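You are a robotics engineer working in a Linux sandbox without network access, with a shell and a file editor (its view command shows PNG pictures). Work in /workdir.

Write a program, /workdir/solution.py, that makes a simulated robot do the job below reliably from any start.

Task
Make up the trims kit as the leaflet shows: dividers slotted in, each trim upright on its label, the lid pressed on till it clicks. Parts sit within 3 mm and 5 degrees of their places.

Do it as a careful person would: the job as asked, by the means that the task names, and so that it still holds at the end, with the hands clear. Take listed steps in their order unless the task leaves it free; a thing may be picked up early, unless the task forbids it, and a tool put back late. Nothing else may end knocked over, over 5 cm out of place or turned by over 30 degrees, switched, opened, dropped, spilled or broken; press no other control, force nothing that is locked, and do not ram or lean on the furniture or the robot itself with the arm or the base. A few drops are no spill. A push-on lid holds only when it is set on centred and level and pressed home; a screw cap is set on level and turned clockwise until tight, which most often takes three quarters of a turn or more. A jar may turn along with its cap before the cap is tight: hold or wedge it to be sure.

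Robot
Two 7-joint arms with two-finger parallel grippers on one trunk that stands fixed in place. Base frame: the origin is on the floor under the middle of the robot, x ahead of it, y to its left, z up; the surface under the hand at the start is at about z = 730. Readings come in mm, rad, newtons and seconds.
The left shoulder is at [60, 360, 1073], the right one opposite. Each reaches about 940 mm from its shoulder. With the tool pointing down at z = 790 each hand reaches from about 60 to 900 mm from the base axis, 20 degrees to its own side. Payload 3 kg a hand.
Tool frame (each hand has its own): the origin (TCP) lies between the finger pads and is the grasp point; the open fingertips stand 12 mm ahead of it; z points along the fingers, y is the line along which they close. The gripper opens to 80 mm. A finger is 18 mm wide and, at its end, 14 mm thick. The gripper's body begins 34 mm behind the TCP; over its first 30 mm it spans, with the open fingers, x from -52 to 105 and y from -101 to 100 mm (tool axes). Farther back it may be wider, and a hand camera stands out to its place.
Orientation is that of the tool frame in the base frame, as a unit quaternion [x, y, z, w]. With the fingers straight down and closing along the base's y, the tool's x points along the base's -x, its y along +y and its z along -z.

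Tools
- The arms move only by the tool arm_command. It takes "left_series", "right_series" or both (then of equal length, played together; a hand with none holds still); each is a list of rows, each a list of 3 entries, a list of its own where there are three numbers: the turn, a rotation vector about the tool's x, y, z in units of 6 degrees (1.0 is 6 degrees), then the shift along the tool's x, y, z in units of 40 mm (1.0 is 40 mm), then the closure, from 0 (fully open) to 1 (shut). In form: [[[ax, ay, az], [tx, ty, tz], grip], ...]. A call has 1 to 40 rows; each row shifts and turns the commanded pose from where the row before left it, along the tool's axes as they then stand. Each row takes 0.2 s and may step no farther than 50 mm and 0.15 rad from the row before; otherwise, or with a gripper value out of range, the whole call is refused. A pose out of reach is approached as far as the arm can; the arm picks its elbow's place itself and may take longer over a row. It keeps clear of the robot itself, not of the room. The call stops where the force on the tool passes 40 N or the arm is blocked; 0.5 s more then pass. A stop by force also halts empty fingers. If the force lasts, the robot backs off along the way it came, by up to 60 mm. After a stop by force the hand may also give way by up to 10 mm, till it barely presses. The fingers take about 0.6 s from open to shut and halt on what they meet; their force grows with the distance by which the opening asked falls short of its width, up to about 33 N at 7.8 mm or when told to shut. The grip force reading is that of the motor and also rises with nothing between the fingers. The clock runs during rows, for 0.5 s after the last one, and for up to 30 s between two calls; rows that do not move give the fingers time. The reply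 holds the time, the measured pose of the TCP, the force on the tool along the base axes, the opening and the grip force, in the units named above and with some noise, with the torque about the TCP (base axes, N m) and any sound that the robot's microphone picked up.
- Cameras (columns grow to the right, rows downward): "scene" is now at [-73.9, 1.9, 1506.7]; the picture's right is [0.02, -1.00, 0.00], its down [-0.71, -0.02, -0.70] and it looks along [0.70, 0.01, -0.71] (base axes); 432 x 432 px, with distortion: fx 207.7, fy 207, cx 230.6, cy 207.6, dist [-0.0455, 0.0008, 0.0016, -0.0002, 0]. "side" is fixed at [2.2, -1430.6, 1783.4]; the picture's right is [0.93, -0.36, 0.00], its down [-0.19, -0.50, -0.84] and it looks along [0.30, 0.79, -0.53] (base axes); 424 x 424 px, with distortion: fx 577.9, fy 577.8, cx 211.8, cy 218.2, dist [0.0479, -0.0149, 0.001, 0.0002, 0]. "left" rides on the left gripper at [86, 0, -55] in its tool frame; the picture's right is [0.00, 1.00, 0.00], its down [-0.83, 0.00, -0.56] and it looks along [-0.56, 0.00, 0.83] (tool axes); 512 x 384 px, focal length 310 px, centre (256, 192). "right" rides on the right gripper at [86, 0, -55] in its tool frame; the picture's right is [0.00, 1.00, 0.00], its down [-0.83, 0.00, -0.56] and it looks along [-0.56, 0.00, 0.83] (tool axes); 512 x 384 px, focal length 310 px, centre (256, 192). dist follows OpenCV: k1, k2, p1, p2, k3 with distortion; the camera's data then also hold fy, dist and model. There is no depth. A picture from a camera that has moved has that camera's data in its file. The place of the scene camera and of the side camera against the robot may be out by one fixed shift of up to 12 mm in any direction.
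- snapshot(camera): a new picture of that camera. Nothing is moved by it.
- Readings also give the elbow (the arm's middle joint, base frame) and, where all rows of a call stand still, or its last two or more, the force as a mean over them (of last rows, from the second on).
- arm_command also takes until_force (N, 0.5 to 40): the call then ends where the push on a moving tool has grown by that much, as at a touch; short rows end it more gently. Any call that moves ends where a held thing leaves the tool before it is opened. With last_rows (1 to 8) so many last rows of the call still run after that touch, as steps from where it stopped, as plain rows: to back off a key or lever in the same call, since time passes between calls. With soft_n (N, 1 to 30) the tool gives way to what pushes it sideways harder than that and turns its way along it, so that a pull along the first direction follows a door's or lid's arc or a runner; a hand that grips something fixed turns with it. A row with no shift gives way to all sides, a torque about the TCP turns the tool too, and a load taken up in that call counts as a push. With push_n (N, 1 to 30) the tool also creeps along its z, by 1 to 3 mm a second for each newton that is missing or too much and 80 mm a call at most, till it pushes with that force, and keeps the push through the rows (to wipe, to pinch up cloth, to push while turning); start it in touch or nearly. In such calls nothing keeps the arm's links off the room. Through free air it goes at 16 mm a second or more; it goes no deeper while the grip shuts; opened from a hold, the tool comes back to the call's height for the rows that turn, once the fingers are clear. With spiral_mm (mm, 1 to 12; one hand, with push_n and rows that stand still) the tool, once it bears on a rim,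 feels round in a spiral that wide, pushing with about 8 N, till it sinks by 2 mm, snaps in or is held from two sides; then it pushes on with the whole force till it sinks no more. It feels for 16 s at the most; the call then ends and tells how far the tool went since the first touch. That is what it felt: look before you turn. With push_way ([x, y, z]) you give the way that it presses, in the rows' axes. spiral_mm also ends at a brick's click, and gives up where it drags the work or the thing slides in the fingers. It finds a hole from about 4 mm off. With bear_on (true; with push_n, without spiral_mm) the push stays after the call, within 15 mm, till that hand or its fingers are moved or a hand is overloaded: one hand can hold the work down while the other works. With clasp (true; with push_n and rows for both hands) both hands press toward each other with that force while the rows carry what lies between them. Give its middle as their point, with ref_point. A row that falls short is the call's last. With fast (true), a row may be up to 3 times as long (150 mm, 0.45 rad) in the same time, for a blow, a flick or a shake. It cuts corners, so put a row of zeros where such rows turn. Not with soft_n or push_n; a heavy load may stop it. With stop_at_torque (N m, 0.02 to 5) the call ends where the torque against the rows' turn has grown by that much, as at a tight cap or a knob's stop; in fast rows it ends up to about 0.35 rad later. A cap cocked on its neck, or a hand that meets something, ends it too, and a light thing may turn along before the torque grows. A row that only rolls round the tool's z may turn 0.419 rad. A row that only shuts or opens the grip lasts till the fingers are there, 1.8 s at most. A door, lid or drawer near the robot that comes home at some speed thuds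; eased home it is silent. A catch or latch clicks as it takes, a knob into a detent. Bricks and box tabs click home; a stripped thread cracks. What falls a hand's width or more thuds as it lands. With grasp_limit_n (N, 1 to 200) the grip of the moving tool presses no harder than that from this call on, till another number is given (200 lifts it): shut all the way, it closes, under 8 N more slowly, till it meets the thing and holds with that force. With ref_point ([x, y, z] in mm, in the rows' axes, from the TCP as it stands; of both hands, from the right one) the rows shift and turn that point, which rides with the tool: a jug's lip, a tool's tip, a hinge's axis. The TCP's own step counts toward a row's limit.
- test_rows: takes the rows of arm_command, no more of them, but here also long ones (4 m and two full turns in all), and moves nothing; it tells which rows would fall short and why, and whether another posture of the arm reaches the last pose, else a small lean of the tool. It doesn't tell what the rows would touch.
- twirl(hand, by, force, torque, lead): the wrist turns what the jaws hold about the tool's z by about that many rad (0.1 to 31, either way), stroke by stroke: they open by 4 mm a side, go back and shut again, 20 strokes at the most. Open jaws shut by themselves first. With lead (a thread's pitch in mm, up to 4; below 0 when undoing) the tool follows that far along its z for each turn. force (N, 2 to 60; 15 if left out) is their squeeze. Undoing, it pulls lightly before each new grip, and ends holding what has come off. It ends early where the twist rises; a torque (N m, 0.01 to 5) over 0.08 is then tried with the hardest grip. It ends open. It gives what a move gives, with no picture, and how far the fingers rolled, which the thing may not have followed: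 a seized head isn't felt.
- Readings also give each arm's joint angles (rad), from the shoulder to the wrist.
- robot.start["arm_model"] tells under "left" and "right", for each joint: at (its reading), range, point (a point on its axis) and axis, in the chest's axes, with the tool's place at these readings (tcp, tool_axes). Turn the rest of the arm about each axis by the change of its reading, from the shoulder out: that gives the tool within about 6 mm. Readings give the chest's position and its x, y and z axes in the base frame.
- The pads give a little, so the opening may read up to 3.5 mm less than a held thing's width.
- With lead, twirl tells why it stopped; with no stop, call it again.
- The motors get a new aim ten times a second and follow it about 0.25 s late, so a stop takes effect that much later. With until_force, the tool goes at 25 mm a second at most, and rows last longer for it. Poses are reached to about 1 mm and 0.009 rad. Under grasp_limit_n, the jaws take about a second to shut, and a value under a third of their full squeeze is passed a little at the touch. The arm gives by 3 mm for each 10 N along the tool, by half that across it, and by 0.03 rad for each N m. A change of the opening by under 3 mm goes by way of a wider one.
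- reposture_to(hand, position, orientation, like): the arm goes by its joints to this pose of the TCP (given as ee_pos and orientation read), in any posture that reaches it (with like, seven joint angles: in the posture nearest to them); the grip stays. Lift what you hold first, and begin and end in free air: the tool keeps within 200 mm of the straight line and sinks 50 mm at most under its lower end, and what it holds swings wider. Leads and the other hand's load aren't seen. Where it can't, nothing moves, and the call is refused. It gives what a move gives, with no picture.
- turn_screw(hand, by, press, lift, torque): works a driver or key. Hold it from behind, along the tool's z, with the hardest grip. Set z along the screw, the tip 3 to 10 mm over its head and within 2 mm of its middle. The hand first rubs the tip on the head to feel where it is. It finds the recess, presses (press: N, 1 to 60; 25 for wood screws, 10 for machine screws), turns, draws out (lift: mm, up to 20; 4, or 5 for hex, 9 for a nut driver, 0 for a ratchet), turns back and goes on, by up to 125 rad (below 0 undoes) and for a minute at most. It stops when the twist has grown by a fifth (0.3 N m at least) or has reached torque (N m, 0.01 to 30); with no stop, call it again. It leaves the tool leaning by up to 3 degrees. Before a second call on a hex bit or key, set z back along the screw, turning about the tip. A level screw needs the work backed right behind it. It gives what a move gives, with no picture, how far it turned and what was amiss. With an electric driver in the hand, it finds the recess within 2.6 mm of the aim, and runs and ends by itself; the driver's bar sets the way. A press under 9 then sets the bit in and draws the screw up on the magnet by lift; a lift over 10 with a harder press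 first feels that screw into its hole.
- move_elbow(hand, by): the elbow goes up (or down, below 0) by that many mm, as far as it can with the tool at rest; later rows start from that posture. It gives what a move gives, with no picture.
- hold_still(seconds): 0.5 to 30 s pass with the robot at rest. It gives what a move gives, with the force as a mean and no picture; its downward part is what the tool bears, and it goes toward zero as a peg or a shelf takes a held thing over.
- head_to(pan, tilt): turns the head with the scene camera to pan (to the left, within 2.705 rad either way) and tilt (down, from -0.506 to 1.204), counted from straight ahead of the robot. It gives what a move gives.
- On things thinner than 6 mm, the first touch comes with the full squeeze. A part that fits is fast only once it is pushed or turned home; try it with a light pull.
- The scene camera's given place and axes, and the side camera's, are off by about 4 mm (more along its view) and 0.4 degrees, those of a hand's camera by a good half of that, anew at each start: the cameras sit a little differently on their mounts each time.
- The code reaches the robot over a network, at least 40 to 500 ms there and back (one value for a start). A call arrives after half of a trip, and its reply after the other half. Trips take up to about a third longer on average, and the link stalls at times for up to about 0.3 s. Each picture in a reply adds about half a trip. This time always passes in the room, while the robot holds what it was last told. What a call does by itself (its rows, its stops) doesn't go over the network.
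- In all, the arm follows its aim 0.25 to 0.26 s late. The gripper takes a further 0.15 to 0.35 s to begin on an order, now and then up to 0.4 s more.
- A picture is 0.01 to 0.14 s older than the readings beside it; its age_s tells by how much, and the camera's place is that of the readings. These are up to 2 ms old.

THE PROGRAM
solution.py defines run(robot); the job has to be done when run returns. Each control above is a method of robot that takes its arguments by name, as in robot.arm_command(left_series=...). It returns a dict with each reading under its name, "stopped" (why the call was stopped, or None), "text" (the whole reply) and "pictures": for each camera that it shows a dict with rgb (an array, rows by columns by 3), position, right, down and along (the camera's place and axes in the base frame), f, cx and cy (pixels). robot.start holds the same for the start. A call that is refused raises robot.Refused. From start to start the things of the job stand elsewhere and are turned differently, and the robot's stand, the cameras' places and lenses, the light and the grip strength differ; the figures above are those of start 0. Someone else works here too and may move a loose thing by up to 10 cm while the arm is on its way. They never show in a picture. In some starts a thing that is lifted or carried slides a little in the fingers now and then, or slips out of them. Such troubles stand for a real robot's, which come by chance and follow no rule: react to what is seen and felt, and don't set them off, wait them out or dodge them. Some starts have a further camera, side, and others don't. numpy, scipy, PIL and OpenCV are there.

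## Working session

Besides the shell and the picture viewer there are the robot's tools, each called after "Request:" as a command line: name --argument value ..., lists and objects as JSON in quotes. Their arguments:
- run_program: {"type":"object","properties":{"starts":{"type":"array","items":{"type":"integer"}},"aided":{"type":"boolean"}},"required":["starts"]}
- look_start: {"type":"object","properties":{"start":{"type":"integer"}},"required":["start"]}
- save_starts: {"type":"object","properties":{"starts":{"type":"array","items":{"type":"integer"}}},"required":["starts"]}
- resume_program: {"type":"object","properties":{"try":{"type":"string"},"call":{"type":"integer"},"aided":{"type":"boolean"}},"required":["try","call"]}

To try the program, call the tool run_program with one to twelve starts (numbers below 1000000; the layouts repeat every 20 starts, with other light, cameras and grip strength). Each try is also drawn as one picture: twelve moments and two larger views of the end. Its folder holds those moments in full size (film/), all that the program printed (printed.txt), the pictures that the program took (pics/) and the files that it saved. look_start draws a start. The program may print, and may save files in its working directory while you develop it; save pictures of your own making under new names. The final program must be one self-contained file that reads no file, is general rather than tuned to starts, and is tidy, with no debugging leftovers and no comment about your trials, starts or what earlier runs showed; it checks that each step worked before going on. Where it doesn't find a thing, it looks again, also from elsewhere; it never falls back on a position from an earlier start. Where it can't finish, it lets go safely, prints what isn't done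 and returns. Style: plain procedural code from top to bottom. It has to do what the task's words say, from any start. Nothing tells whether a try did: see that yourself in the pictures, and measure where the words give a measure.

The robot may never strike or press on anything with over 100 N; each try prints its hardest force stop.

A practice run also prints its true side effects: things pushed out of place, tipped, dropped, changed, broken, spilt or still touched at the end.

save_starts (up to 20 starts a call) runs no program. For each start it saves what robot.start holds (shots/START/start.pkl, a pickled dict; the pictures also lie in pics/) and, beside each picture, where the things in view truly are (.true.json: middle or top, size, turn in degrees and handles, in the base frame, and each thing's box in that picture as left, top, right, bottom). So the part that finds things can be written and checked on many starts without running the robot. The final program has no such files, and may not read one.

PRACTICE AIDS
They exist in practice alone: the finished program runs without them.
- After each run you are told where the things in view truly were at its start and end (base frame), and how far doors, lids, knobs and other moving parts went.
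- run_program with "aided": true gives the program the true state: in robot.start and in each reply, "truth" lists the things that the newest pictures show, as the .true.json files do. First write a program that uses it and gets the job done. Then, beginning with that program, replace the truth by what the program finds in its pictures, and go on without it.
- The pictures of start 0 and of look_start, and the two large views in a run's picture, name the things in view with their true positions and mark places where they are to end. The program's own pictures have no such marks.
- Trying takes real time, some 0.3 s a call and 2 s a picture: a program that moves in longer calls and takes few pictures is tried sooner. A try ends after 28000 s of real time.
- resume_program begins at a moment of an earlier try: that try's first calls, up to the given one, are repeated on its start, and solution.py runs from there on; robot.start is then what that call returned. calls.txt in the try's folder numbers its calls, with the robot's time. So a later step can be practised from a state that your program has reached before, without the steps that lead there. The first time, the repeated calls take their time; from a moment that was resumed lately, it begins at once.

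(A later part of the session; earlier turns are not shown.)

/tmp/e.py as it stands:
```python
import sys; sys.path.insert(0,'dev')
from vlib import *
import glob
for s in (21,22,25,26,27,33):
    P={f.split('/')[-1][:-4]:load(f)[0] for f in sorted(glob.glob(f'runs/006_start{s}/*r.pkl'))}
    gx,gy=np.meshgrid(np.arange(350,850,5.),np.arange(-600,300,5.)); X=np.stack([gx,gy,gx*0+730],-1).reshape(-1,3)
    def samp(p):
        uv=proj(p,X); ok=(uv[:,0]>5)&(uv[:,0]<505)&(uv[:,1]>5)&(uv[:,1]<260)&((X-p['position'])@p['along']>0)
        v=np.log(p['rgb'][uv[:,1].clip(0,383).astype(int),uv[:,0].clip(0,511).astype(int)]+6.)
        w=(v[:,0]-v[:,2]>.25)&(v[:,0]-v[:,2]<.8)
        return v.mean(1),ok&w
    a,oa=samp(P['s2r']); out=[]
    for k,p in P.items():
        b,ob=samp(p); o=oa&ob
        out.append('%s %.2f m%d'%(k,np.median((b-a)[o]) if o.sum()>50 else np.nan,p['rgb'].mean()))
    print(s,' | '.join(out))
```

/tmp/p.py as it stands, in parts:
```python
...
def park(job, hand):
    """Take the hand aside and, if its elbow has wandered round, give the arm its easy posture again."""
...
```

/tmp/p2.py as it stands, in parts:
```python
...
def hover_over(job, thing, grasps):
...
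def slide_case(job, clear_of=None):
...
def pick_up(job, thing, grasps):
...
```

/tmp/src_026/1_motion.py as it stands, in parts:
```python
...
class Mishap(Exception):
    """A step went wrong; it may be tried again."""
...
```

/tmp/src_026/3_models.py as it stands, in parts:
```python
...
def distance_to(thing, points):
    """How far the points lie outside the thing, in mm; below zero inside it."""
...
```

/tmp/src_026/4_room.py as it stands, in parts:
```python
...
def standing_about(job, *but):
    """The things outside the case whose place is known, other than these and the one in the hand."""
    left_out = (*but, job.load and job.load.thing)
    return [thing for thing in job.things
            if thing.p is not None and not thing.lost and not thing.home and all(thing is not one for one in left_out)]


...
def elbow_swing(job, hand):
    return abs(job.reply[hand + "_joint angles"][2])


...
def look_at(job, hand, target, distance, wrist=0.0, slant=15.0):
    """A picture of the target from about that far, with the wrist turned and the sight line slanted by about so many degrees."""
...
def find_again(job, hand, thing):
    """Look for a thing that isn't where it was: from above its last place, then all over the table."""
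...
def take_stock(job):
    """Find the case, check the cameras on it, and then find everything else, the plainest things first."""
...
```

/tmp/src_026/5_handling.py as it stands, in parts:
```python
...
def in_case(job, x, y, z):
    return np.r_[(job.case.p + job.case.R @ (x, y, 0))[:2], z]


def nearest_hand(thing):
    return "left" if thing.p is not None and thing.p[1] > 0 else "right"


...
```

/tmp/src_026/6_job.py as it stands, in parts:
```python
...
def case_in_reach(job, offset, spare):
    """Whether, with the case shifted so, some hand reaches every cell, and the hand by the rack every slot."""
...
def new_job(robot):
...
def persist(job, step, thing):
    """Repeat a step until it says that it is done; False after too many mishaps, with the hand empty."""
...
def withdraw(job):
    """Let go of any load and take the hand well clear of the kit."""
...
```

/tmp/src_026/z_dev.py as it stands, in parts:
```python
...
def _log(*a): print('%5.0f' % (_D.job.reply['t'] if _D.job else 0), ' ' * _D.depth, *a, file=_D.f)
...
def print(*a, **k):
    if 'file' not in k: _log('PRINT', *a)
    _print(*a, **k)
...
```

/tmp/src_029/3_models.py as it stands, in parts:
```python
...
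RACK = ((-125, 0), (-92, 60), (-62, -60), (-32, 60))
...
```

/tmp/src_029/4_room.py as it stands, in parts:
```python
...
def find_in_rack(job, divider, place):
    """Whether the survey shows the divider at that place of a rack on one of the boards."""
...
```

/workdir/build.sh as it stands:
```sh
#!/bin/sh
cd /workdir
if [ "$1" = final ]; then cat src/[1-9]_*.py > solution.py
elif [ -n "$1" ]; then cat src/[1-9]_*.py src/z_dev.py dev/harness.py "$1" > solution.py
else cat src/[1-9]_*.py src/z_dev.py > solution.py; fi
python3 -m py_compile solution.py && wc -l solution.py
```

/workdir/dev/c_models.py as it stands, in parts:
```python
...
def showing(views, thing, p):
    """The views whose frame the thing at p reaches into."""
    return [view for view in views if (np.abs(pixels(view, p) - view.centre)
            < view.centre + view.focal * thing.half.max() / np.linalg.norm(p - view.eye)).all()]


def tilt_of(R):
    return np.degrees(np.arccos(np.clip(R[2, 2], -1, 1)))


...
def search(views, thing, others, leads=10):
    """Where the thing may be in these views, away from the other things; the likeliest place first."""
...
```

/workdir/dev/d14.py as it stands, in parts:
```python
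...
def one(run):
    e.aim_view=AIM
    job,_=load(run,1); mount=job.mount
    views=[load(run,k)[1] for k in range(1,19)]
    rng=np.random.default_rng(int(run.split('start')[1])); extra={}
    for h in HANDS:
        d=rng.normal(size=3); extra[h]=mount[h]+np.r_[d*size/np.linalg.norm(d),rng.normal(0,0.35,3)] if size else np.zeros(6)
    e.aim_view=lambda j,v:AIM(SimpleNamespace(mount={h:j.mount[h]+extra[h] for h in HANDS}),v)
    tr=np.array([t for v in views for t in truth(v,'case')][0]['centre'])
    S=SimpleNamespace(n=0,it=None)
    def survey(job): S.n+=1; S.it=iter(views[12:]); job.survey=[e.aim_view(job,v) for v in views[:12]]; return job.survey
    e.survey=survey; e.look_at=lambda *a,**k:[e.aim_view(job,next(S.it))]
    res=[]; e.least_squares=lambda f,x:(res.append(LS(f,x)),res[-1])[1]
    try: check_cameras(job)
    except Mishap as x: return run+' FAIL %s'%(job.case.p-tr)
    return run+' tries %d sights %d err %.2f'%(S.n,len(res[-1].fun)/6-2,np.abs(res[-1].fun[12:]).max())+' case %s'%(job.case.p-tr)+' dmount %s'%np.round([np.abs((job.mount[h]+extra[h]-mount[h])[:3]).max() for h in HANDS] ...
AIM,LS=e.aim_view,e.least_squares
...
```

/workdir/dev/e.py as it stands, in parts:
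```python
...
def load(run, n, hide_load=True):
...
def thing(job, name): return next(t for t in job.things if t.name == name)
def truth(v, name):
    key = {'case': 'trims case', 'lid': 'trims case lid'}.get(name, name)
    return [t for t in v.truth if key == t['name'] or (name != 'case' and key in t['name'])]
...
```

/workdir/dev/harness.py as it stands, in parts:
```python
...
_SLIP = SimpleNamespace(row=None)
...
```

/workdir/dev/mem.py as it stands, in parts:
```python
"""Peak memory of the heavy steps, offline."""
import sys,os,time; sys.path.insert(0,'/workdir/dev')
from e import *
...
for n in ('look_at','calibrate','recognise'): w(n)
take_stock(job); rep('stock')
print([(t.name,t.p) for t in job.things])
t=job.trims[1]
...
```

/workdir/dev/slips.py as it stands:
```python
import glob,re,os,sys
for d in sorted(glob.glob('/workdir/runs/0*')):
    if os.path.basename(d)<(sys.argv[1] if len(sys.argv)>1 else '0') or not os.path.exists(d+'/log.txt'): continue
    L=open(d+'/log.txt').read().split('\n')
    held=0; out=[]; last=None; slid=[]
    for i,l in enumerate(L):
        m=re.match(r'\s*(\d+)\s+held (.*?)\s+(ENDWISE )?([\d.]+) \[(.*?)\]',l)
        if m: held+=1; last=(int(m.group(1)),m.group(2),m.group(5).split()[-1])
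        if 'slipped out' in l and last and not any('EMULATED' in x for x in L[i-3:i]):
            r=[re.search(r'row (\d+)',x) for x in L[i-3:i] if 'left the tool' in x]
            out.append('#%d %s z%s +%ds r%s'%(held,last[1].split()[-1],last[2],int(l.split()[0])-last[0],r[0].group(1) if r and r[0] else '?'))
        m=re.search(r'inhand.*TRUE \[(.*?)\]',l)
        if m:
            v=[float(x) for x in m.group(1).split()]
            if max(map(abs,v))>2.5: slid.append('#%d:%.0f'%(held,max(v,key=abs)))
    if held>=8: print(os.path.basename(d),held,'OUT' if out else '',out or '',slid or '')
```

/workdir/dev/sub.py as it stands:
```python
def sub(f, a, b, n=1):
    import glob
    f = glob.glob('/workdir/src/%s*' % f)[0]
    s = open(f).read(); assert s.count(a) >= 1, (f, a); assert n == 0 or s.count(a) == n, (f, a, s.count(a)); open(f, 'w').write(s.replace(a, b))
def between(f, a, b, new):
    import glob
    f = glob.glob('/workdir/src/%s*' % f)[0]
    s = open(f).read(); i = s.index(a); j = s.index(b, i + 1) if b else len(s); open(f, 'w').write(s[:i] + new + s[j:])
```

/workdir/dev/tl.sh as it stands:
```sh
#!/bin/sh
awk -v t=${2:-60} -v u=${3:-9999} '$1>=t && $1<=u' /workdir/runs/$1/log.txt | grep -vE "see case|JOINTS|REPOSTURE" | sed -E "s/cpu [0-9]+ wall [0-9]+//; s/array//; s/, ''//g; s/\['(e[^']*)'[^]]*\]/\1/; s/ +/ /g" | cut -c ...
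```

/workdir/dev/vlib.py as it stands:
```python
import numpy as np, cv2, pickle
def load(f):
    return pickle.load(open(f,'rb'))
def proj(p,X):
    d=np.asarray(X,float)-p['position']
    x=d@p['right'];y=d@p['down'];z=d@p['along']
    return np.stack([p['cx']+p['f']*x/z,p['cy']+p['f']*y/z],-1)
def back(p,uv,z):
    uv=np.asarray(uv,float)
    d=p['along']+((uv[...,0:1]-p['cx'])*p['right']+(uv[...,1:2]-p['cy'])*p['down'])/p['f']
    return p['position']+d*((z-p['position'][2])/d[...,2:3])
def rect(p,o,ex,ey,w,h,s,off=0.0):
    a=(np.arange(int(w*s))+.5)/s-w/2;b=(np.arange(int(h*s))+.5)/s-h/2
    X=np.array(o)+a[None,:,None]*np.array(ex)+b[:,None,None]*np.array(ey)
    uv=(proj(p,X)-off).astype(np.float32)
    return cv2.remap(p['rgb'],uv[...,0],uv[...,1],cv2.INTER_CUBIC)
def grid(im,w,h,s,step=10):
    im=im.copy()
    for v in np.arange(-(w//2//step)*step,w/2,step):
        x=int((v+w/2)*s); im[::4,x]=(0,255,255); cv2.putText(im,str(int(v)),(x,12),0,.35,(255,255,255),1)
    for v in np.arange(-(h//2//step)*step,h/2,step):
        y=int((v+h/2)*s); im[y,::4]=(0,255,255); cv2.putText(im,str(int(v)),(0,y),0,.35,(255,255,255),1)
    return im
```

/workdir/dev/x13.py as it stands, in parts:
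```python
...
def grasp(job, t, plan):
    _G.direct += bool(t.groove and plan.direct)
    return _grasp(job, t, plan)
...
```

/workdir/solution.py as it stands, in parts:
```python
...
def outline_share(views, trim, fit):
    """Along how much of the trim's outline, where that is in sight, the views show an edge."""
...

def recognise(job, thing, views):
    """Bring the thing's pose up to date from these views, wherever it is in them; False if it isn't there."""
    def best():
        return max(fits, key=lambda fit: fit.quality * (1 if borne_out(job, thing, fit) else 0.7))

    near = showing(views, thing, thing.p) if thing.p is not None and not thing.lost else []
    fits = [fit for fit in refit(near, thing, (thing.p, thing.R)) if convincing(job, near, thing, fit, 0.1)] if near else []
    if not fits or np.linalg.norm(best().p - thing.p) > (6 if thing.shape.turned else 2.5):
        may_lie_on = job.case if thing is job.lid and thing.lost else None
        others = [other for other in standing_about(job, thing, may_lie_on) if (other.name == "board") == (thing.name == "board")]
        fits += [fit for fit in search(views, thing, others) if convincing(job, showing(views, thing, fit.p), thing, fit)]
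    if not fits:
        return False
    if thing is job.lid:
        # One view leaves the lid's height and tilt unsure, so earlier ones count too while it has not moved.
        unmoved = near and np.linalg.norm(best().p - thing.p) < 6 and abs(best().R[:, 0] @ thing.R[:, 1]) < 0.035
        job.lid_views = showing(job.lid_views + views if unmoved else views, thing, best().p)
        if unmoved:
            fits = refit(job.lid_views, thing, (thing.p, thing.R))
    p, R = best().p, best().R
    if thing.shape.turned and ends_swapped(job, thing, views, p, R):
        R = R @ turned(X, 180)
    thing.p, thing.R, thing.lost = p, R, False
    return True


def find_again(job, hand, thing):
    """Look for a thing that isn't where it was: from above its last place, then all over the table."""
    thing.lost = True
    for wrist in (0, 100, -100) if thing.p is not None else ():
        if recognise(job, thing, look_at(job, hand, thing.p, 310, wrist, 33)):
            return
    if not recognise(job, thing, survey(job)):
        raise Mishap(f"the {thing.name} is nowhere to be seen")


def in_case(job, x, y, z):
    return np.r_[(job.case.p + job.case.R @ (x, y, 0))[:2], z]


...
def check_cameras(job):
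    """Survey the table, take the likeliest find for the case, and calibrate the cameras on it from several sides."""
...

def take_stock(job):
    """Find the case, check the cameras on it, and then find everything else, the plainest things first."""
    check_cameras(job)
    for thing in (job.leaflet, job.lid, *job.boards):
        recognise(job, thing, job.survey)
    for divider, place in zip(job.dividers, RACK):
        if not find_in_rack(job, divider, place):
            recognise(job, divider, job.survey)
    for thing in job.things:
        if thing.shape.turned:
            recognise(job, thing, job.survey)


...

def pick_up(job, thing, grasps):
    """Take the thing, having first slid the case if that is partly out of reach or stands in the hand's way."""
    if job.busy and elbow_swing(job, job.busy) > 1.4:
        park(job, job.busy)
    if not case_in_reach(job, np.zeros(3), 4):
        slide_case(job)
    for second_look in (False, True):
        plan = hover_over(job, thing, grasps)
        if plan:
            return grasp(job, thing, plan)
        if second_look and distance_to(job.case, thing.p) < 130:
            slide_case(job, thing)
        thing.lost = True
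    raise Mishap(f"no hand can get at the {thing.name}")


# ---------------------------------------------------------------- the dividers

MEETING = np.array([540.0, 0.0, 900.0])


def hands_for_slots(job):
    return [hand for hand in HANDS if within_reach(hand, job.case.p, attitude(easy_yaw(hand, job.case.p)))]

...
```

```bash
cd /workdir && sh dev/tl.sh 044_start159 455 560 | cut -c1-140; cat > dev/d15.py <<'E'
import sys; sys.path.insert(0,'/workdir/dev')
from e import *
import e
run=sys.argv[1]; name=sys.argv[2]
job,_=load(run,19); views=[load(run,k)[1] for k in range(1,13)]
t=thing(job,name); order=[x for x in job.things if x.shape.turned]
for x in order[[y is t for y in order].index(True):]: x.p=x.R=None
tr=[x for v in views for x in truth(v,name)][0]['centre']; print(tr)
for k in range(int(sys.argv[3])):
    fits=search(views,t,[o for o in standing_about(job,t) if o.name!='board'])
    fits.sort(key=lambda f:-f.quality)
    print([(f.p,'tilt %.0f e%.2f t%.2f o%.2f'%(tilt_of(f.R),f.edges,f.tones,outline_share(showing(views,t,f.p),t,f))) for f in fits[:2]])
E
python3 dev/d15.py 044_start141 'red spool' 12
```

```text
 455 see red spool [56] True [809. -1.1 744. ] tilt 90 yaw 99.7 e0.65 t0.63 s0.65 ERR [-0. 0.9 0. ] tilt 90 yaw 10.0
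 455 plan 184 ('right', ([807. , -1.4, 747.5]), 'lean 30 gap 47 cost 307', 'endwise')
 460 see red spool [57] True [815.3 -1.1 744. ] tilt 90 yaw -87.4 e0.63 t0.59 s0.36 ERR [6.3 0.9 0. ] tilt 90 yaw 10.0
 460 plan 184 ('right', ([811.3, -1.3, 750.9]), 'lean 30 gap 47 cost 311', 'endwise')
 472 held red spool ENDWISE 38.9 [ 0.7 -0. 7.9] pitch 138.3
 472 SET_DOWN 
 473 inhand 58 [ 0.7 -0. 7.9] pitch 138.3 SEEN [ 5.6 -0.7 -3. ] -5.6 m1.10 TAKEN gap 38.9 TRUE [ 6.8 -0.5 -2.9] tilt 90
 473 plan 144 ('right', ([493.7, -65.1, 749. ]), 'lean 0 gap 58 cost 53')
 478 inhand 59 [ 6.2 -0.7 4.9] pitch 132.7 SEEN [-0.4 0.1 0.5] -0.1 m1.10 gap 39.0 TRUE [-0.2 -0.3 0.4] tilt 93
 480 stop right [494.3, -65.3, 749.2] [0.4, -0.7, -0.2] gap 38.6
 482 let go [494.3 -65.3 749.2] gap 38.6 -> 58.0 [0.4, -0.7, -0.2]
 486 PLACE_TRIM red spool 
 486 plan 184 ('right', ([478.8, -67.1, 749.9]), 'lean 45 gap 46 cost 149')
 498 see red spool [60] True [490.9 -59.1 744. ] tilt 90 yaw 34.5 e0.75 t0.49 s0.47 ERR [-0.1 -0.1 0. ] tilt 90 yaw -56.0
 498 plan 184 ('right', ([479.6, -66.9, 749.7]), 'lean 45 gap 46 cost 149')
 508 held red spool 26.5 [ 6.5 0. 13.1] pitch 45.6
 508 SET_DOWN 
 510 inhand 61 [ 6.5 0. 13.1] pitch 45.6 SEEN [ 0.2 0. -0.2] -1.0 m1.11 gap 26.5 TRUE [-0. -0.1 1.1] tilt 90
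 510 plan 864 ('right', ([ 458.2, -120. , 766. ]), 'lean 34 gap 48 cost -56')
 510 REPLY ['stopped in row 27 (right hand): the held thing left the tool; the commanded pose is now the measured one']
 510 stop right [444.1, -108.4, 835.2] [0.3, -0.2, 0.5] gap 0.1
 518 PRINT the red spool slipped out of the fingers; trying again
 518 PLACE_TRIM red spool 
 521 off red spool [62] None ERR [172.9 -30.8 6. ] tilt 0 yaw 169.0
 521 FIND_AGAIN red spool 
 523 see red spool [63] True [ 497.7 -120. 749. ] tilt 0 yaw 124.4 e0.93 t0.65 s0.64 ERR [-0.3 0. 0. ] tilt 0 yaw 169.0
 523 plan 2496 ('right', ([ 497.7, -120. , 768.9]), 'lean 0 gap 46 cost 0', 'direct')
 528 see red spool [64] True [ 497.8 -120.5 749. ] tilt 0 yaw 124.4 e0.85 t0.62 s0.64 ERR [-0.2 -0.5 0. ] tilt 0 yaw 169.0
 528 plan 2496 ('right', ([ 497.8, -120.5, 768.9]), 'lean 0 gap 46 cost 0', 'direct')
 539 held red spool 27.3 [-0.4 -0. 19.7] pitch -0.2
 543 inhand 65 [-0.4 -0. 19.7] pitch -0.2 SEEN [ 0.2 -0. -0.5] 0.5 m1.23 gap 26.5 TRUE [-0.3 0.1 -0.2] tilt 0
 553 let go [ 671.1 -150.5 774.9] gap 26.5 -> 32.3 [-0.1, -0.1, 0.3]
 557 off red spool [66] [-0.2 0.8 0. ] ERR [0. 0.1 0. ] tilt 0 yaw -139.0
 557 PLACE_TRIM white spool 
[900.0, 219.0, 744.0]
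[(array([477.1, -10.9, 749. ]), 'tilt 0 e0.87 t0.20 o0.96'), (array([609.8, 283.9, 757. ]), 'tilt 0 e0.90 t0.18 o1.00')]
[(array([900.5, 218.6, 744. ]), 'tilt 90 e0.77 t0.60 o0.94'), (array([899.4, 218.8, 744.7]), 'tilt 88 e0.83 t0.59 o0.96')]
[(array([900.5, 218.6, 744. ]), 'tilt 90 e0.77 t0.60 o0.94'), (array([899.4, 218.8, 744.7]), 'tilt 88 e0.83 t0.59 o0.96')]
[(array([900.4, 218.6, 744. ]), 'tilt 90 e0.77 t0.60 o0.94'), (array([899.4, 218.8, 744.7]), 'tilt 88 e0.83 t0.59 o0.96')]
[(array([900.4, 218.6, 744. ]), 'tilt 90 e0.77 t0.60 o0.94'), (array([899.5, 218.8, 744.7]), 'tilt 88 e0.83 t0.60 o0.96')]
[(array([477.1, -10.9, 749. ]), 'tilt 0 e0.87 t0.20 o0.98'), (array([609.8, 283.9, 757. ]), 'tilt 0 e0.90 t0.18 o1.00')]
[(array([900.4, 218.6, 744. ]), 'tilt 90 e0.77 t0.60 o0.94'), (array([899.4, 218.8, 744.7]), 'tilt 88 e0.83 t0.59 o0.96')]
[(array([900.4, 218.6, 744. ]), 'tilt 90 e0.77 t0.60 o0.94'), (array([899.4, 218.8, 744.7]), 'tilt 88 e0.83 t0.59 o0.96')]
[(array([900.4, 218.6, 744. ]), 'tilt 90 e0.77 t0.60 o0.94'), (array([899.4, 218.8, 744.7]), 'tilt 88 e0.83 t0.59 o0.96')]
[(array([900.4, 218.6, 744. ]), 'tilt 90 e0.77 t0.60 o0.94'), (array([899.5, 218.8, 744.7]), 'tilt 88 e0.83 t0.60 o0.96')]
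[(array([900.4, 218.6, 744. ]), 'tilt 90 e0.77 t0.60 o0.94'), (array([899.4, 218.8, 744.7]), 'tilt 88 e0.83 t0.59 o0.96')]
[(array([900.4, 218.6, 744. ]), 'tilt 90 e0.77 t0.60 o0.94'), (array([899.3, 218.8, 744.8]), 'tilt 88 e0.83 t0.59 o0.96')]
```

```bash
cd /workdir && python3 - <<'E'
import sys; sys.path.insert(0,'dev')
from sub import *
sub('4','''        may_lie_on = job.case if thing is job.lid and thing.lost else None
        others = [other for other in standing_about(job, thing, may_lie_on) if (other.name == "board") == (thing.name == "board")]
        fits += [fit for fit in search(views, thing, others) if''','''        fits += [fit for fit in finds(job, thing, views) if''')
sub('4','''def recognise(job, thing, views):''','''def finds(job, thing, views):
    """Where the thing may be in these views, away from the known things that it cannot stand on."""
    may_lie_on = job.case if thing is job.lid and thing.lost else None
    others = [other for other in standing_about(job, thing, may_lie_on) if (other.name == "board") == (thing.name == "board")]
    return sorted(search(views, thing, others), key=lambda fit: -fit.quality)


def recognise(job, thing, views):''')
between('4','def find_again(','def in_case(','''def find_again(job, hand, thing):
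    """Look for a thing that isn't where it was: round its last place, all over the table, and closely at the likeliest find."""
    def seen_near(p, by):
        return p is not None and any(recognise(job, thing, look_at(job, by, p, 310, wrist, 33)) for wrist in (0, 100, -100))

    thing.lost = True
    if not (seen_near(thing.p, hand) or recognise(job, thing, survey(job))
            or any(seen_near(fit.p, nearest_hand(fit)) for fit in finds(job, thing, job.survey)[:1])):
        raise Mishap(f"the {thing.name} is nowhere to be seen")


''')
between('4','def take_stock(',None,'''def take_stock(job):
    """Find everything on the table in the latest survey, the plainest things first."""
    for thing in (job.case, job.leaflet, job.lid, *job.boards):
        recognise(job, thing, job.survey)
    for divider, place in zip(job.dividers, RACK):
        if not divider.home and not divider.lost and not find_in_rack(job, divider, place):
            recognise(job, divider, job.survey)
    missed = [thing for thing in job.things if thing.shape.turned and not thing.home and not recognise(job, thing, job.survey)]
    for trim in missed:
        recognise(job, trim, job.survey)
''')
sub('6',"        take_stock(job)\n","        check_cameras(job)\n        take_stock(job)\n")
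between('6','def pick_up(','# ---------------------------------------------------------------- the dividers','''def pick_up(job, thing, grasps):
    """Take the thing. Where no grasp seems free, see afresh what stands about it, and slide the case if that is in the way."""
    if job.busy and elbow_swing(job, job.busy) > 1.4:
        park(job, job.busy)
    if not case_in_reach(job, np.zeros(3), 4):
        slide_case(job)
    plan = hover_over(job, thing, grasps)
    if not plan:
        survey(job)
        take_stock(job)
        find_again(job, nearest_hand(thing), thing)
        plan = hover_over(job, thing, grasps)
    if not plan and distance_to(job.case, thing.p) < 130:
        with suppress(Mishap):
            slide_case(job, thing)
        plan = hover_over(job, thing, grasps)
    if not plan:
        thing.lost = True
        raise Mishap(f"no hand can get at the {thing.name}")
    grasp(job, thing, plan)


''')
E
sed -i 's/^take_stock(job); rep/check_cameras(job); take_stock(job); rep/' dev/mem.py; cat dev/harness.py; cat dev/x11.py; cat dev/x9.py
```

```text
# ================= resume harness
def _view(job, run, n):
    d = pickle.load(open(f'/workdir/runs/{run}/v{n:03d}.pkl', 'rb'))
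    rgb = cv2.imdecode(d['jpg'], 1)
    return prepare(job, aim_view(job, SimpleNamespace(hand=d['hand'], rgb=rgb, focal=d['focal'], centre=(np.array(rgb.shape[1::-1]) - 1) / 2, tool=d['tool'], gap=d['gap'], n=n)))
def _rebuild(robot, run, n, busy=None):
    job = new_job(robot)
    d = pickle.load(open(f'/workdir/runs/{run}/v{n:03d}.pkl', 'rb'))
    job.mount, job.wood = d['mount'], d['wood']
    job.survey = [_view(job, run, k) for k in range(1, 13)]
    for t, (name, p, R, home) in zip(job.things, d['things']): t.p, t.R, t.home = p, R, home
    job.case.shape = case_shape([one.slot for one in job.dividers if one.home])
    job.busy = busy or d['hand']
    for h in HANDS: job.grip[h] = float(np.clip(1 - gap_of(job, h) / 80, 0, 1))
    if d['load']:
        h, name, p, R = d['load'][:4]
        t = [t for t in job.things if t.name == name and not t.home][0]
        job.grip[h] = 1.0
        Rt = t.R @ R.T
        job.load = SimpleNamespace(hand=h, thing=t, p=p, R=R, width=t.width, plan=option(t.p - Rt @ p, Rt, t.width + 16, hand=h, direct=True))
    return job
def _state(job, hand, *names):
    v = photograph(job, hand)
    for name in names:
        key = {'case': 'trims case', 'lid': 'trims case lid'}.get(name, name)
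        for t in _D.truth['now']:
            if key == t['name'] or (name != 'case' and key in t['name']): _log('STATE', v.n, name, t['centre'], 'tilt', t['tilt'], 'yaw', t['yaw'])
    return v
def _drop(job):
    L, job.load = job.load, None
    set_gap(job, L.hand, 70)
    here = tool(job, L.hand)[0]
    shift(job, L.hand, 30 * Z)
    set_gap(job, L.hand, 0)
    L.thing.p, L.thing.lost = np.r_[here[:2] + (20, -25), TABLE + L.thing.half[2]], True
    L.thing.rests = L.thing.rests_after_fall
_SLIP = SimpleNamespace(row=None)
_play = play
def play(job, paths, **options):
    """Emulated slip: the fingers open a little in one row of the next long carry."""
    L = job.load
    if L and _SLIP.row is not None and not options and len(paths.get(L.hand, ())) > 8:
        poses = paths[L.hand]
        k = min(_SLIP.row, len(poses) - 1); _SLIP.row = None
        rows = rows_for(job, L.hand, poses[:k + 3])
        for row in rows[k:]: row[2] = 1 - (L.width + 6) / 80
        job.reply = job.robot.arm_command(**{L.hand + '_series': rows})
        job.reply = job.robot.arm_command(**{L.hand + '_series': [[[0, 0, 0], [0, 0, 0], 1 - (L.width + 12) / 80]] * 3})
        job.reply = job.robot.arm_command(**{L.hand + '_series': [[[0, 0, 0], [0, 0, 0], 1.0]] * 4})
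        _log('EMULATED SLIP row', k, 'of', len(poses), tool(job, L.hand)[0])
        check_load(job)
        raise RuntimeError('emulated slip failed')
    return _play(job, paths, **options)
_RNG = SimpleNamespace(r=None, todo=set())
_lower = lower_into_cell
def lower_into_cell(job, t):
    """Emulated slip that topples the trim, somewhere on the way to the case."""
    if t.name not in _RNG.todo: return _lower(job, t)
    _RNG.todo.discard(t.name)
    rng, hand = _RNG.r, job.load.hand
    start = job.load.plan.p
    for _ in range(300):
        spot = start + (job.case.p - start) * rng.uniform(0, 0.9) + np.r_[rng.normal(0, 30, 2), 0]
        p = np.r_[spot[:2], 805]
        R = attitude(easy_yaw(hand, p) + rng.uniform(-1.6, 1.6)) @ turned(Y, -48)
        if within_reach(hand, p, R, 15) and clearance(standing_about(job), hand_points(70, job.load), p[None], R[None])[0] > 12 and distance_to(job.case, p * (1, 1, 0) + 756 * Z) > 45 and arm_can(job, hand, [(p, R)]):
            travel(job, hand, p, R)
            _drop(job)
            _log('EMULATED SLIP', t.name, p)
            _state(job, hand, t.name)
            raise Mishap('emulated slip')
    return _lower(job, t)
_run = run
def run(robot):
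    _RNG.r = np.random.default_rng(int(abs(robot.start['left_force'][0] * 1000 + robot.start['left_ee_pos'][0] * 10)))
    _RNG.todo = {'press stud tin', 'orange button pot', str(_RNG.r.choice(['size label roll', 'elastic roll'])), 'needle tube'}
    _run(robot)
def run(robot):
    job = new_job(robot)
    rng = np.random.default_rng(int(abs(robot.start['left_force'][0] * 1000 + robot.start['left_ee_pos'][0] * 10)))
    take_stock(job)
    for i, d in enumerate(job.dividers):
        _SLIP.row = int(rng.integers(2, 11))
        if not persist(job, slot_divider, d) or job.faults:
            _log('FAILED', i)
            break
    withdraw(job)
```

```bash
cd /workdir && python3 - <<'E'
import sys; sys.path.insert(0,'dev')
from sub import *
sub('4','''the plainest things first."""
''','''the plainest things first."""
    job.lid_views = []
''')
E
cat > dev/x9.py <<'E'
def run(robot):
    job = new_job(robot)
    rng = np.random.default_rng(int(abs(robot.start['left_force'][0] * 1000 + robot.start['left_ee_pos'][0] * 10)))
    check_cameras(job)
    take_stock(job)
    for i, d in enumerate(job.dividers):
        _SLIP.row = int(rng.integers(2, 13))
        if not persist(job, slot_divider, d) or job.faults:
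            _log('FAILED', i)
            break
    else:
        _SLIP.row = int(rng.integers(2, 16))
        _log('LID', persist(job, press_lid_on, job.lid))
    withdraw(job)
_print = lambda *a, **k: k and __builtins__['print'](*a, **k) if isinstance(__builtins__, dict) else k and __builtins__.print(*a, **k)
E
python3 dev/mem.py | tail -22 | cut -c1-300; python3 dev/slips.py 041 | tail -40; ./build.sh dev/x9.py
```

```text
recognise red spool    peak anon 228 now 151 (file 56) 1.6s user 22.2 sys 0.4
recognise size label roll peak anon 228 now 151 (file 56) 0.9s user 23.1 sys 0.4
recognise orange button pot peak anon 228 now 151 (file 56) 2.2s user 25.2 sys 0.4
recognise blue spool   peak anon 228 now 211 (file 56) 1.3s user 26.5 sys 0.5
recognise needle tube  peak anon 228 now 193 (file 56) 1.4s user 27.9 sys 0.5
recognise pink spool   peak anon 228 now 193 (file 56) 1.3s user 29.2 sys 0.5
recognise purple button pot peak anon 228 now 193 (file 56) 2.1s user 31.2 sys 0.5
recognise white spool  peak anon 228 now 193 (file 56) 1.9s user 33.1 sys 0.6
recognise press stud tin peak anon 228 now 151 (file 56) 2.4s user 35.6 sys 0.6
recognise elastic roll peak anon 228 now 212 (file 56) 1.7s user 37.2 sys 0.6
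stock                  peak anon 212 now 212 (file 56) 0.0s user 37.2 sys 0.6
[('case', array([ 637.5, -134.3,  756. ])), ('leaflet', array([ 945.1, -138.6,  844. ])), ('lid', array([ 750.9, -454.6,  752. ])), ('long divider', array([ 558.1, -454.9,  758. ])), ('short divider', array([ 591. , -394.8,  758. ])), ('short divider', array([ 621.1, -514.8,  758. ])), ('short divid
plan trim              peak anon 218 now 162 (file 56) 1.8s user 38.6 sys 1.0
plan lid               peak anon 185 now 167 (file 56) 0.3s user 38.9 sys 1.0
recognise blue spool   peak anon 268 now 191 (file 56) 2.9s user 41.8 sys 1.0
survey 2               peak anon 192 now 191 (file 56) 0.0s user 41.8 sys 1.0
recognise red spool    peak anon 271 now 197 (file 56) 3.0s user 44.8 sys 1.1
survey 3               peak anon 198 now 197 (file 56) 0.0s user 44.8 sys 1.1
[ 628.9 -371.7  746.4]
dropped                peak anon 239 now 214 (file 56) 3.6s user 48.4 sys 1.1
plan dropped           peak anon 215 now 214 (file 56) 0.7s user 49.0 sys 1.1
dropped survey         peak anon 358 now 333 (file 56) 28.1s user 77.1 sys 1.2
041_start120 14 OUT ['#8 spool z20.7 +4s r12'] 
041_start122 20 OUT ['#5 tube z4.2 +3s r?', '#9 spool z11. +13s r6'] ['#12:3', '#20:4']
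041_start123 18 OUT ['#4 divider z14.8 +4s r11', '#7 spool z8.1 +8s r19'] ['#18:8']
041_start124 15   ['#5:4']
041_start125 18   
041_start126 17 OUT ['#7 spool z19.3 +5s r14'] 
041_start129 13   
042_start127 15   
042_start128 17 OUT ['#4 divider z14.8 +3s r10'] ['#10:3']
042_start130 14 OUT ['#12 roll z21.5 +4s r8'] ['#2:3']
042_start131 14   
042_start132 17 OUT ['#11 pot z6.7 +4s r?'] 
042_start133 15   ['#4:3']
042_start134 14   ['#8:14', '#14:7']
042_start135 14   
044_start139 17   
044_start146 15   
044_start147 15   ['#1:6', '#12:4']
044_start149 13   
044_start153 16 OUT ['#9 spool z14.6 +6s r12'] ['#1:3']
044_start156 14   ['#3:4']
044_start159 21 OUT ['#9 spool z13.1 +10s r27', '#12 tin z20.3 +4s r10', '#19 roll z10.8 +8s r19'] ['#1:4', '#2:6', '#8:7']
044_start161 16   ['#2:3', '#3:6']
044_start162 20 OUT ['#1 divider z14. +4s r9'] ['#4:4', '#9:-3', '#12:3', '#20:8', '#20:8', '#20:8']
044_start165 18   
044_start179 17   
2037 solution.py
```

```bash
cd /workdir && sed -i 's/rng.integers(2, 13)/rng.integers(4, 13)/; s/rng.integers(2, 16)/rng.integers(4, 16)/' dev/x9.py && ./build.sh dev/x9.py
```

```text
2037 solution.py
```

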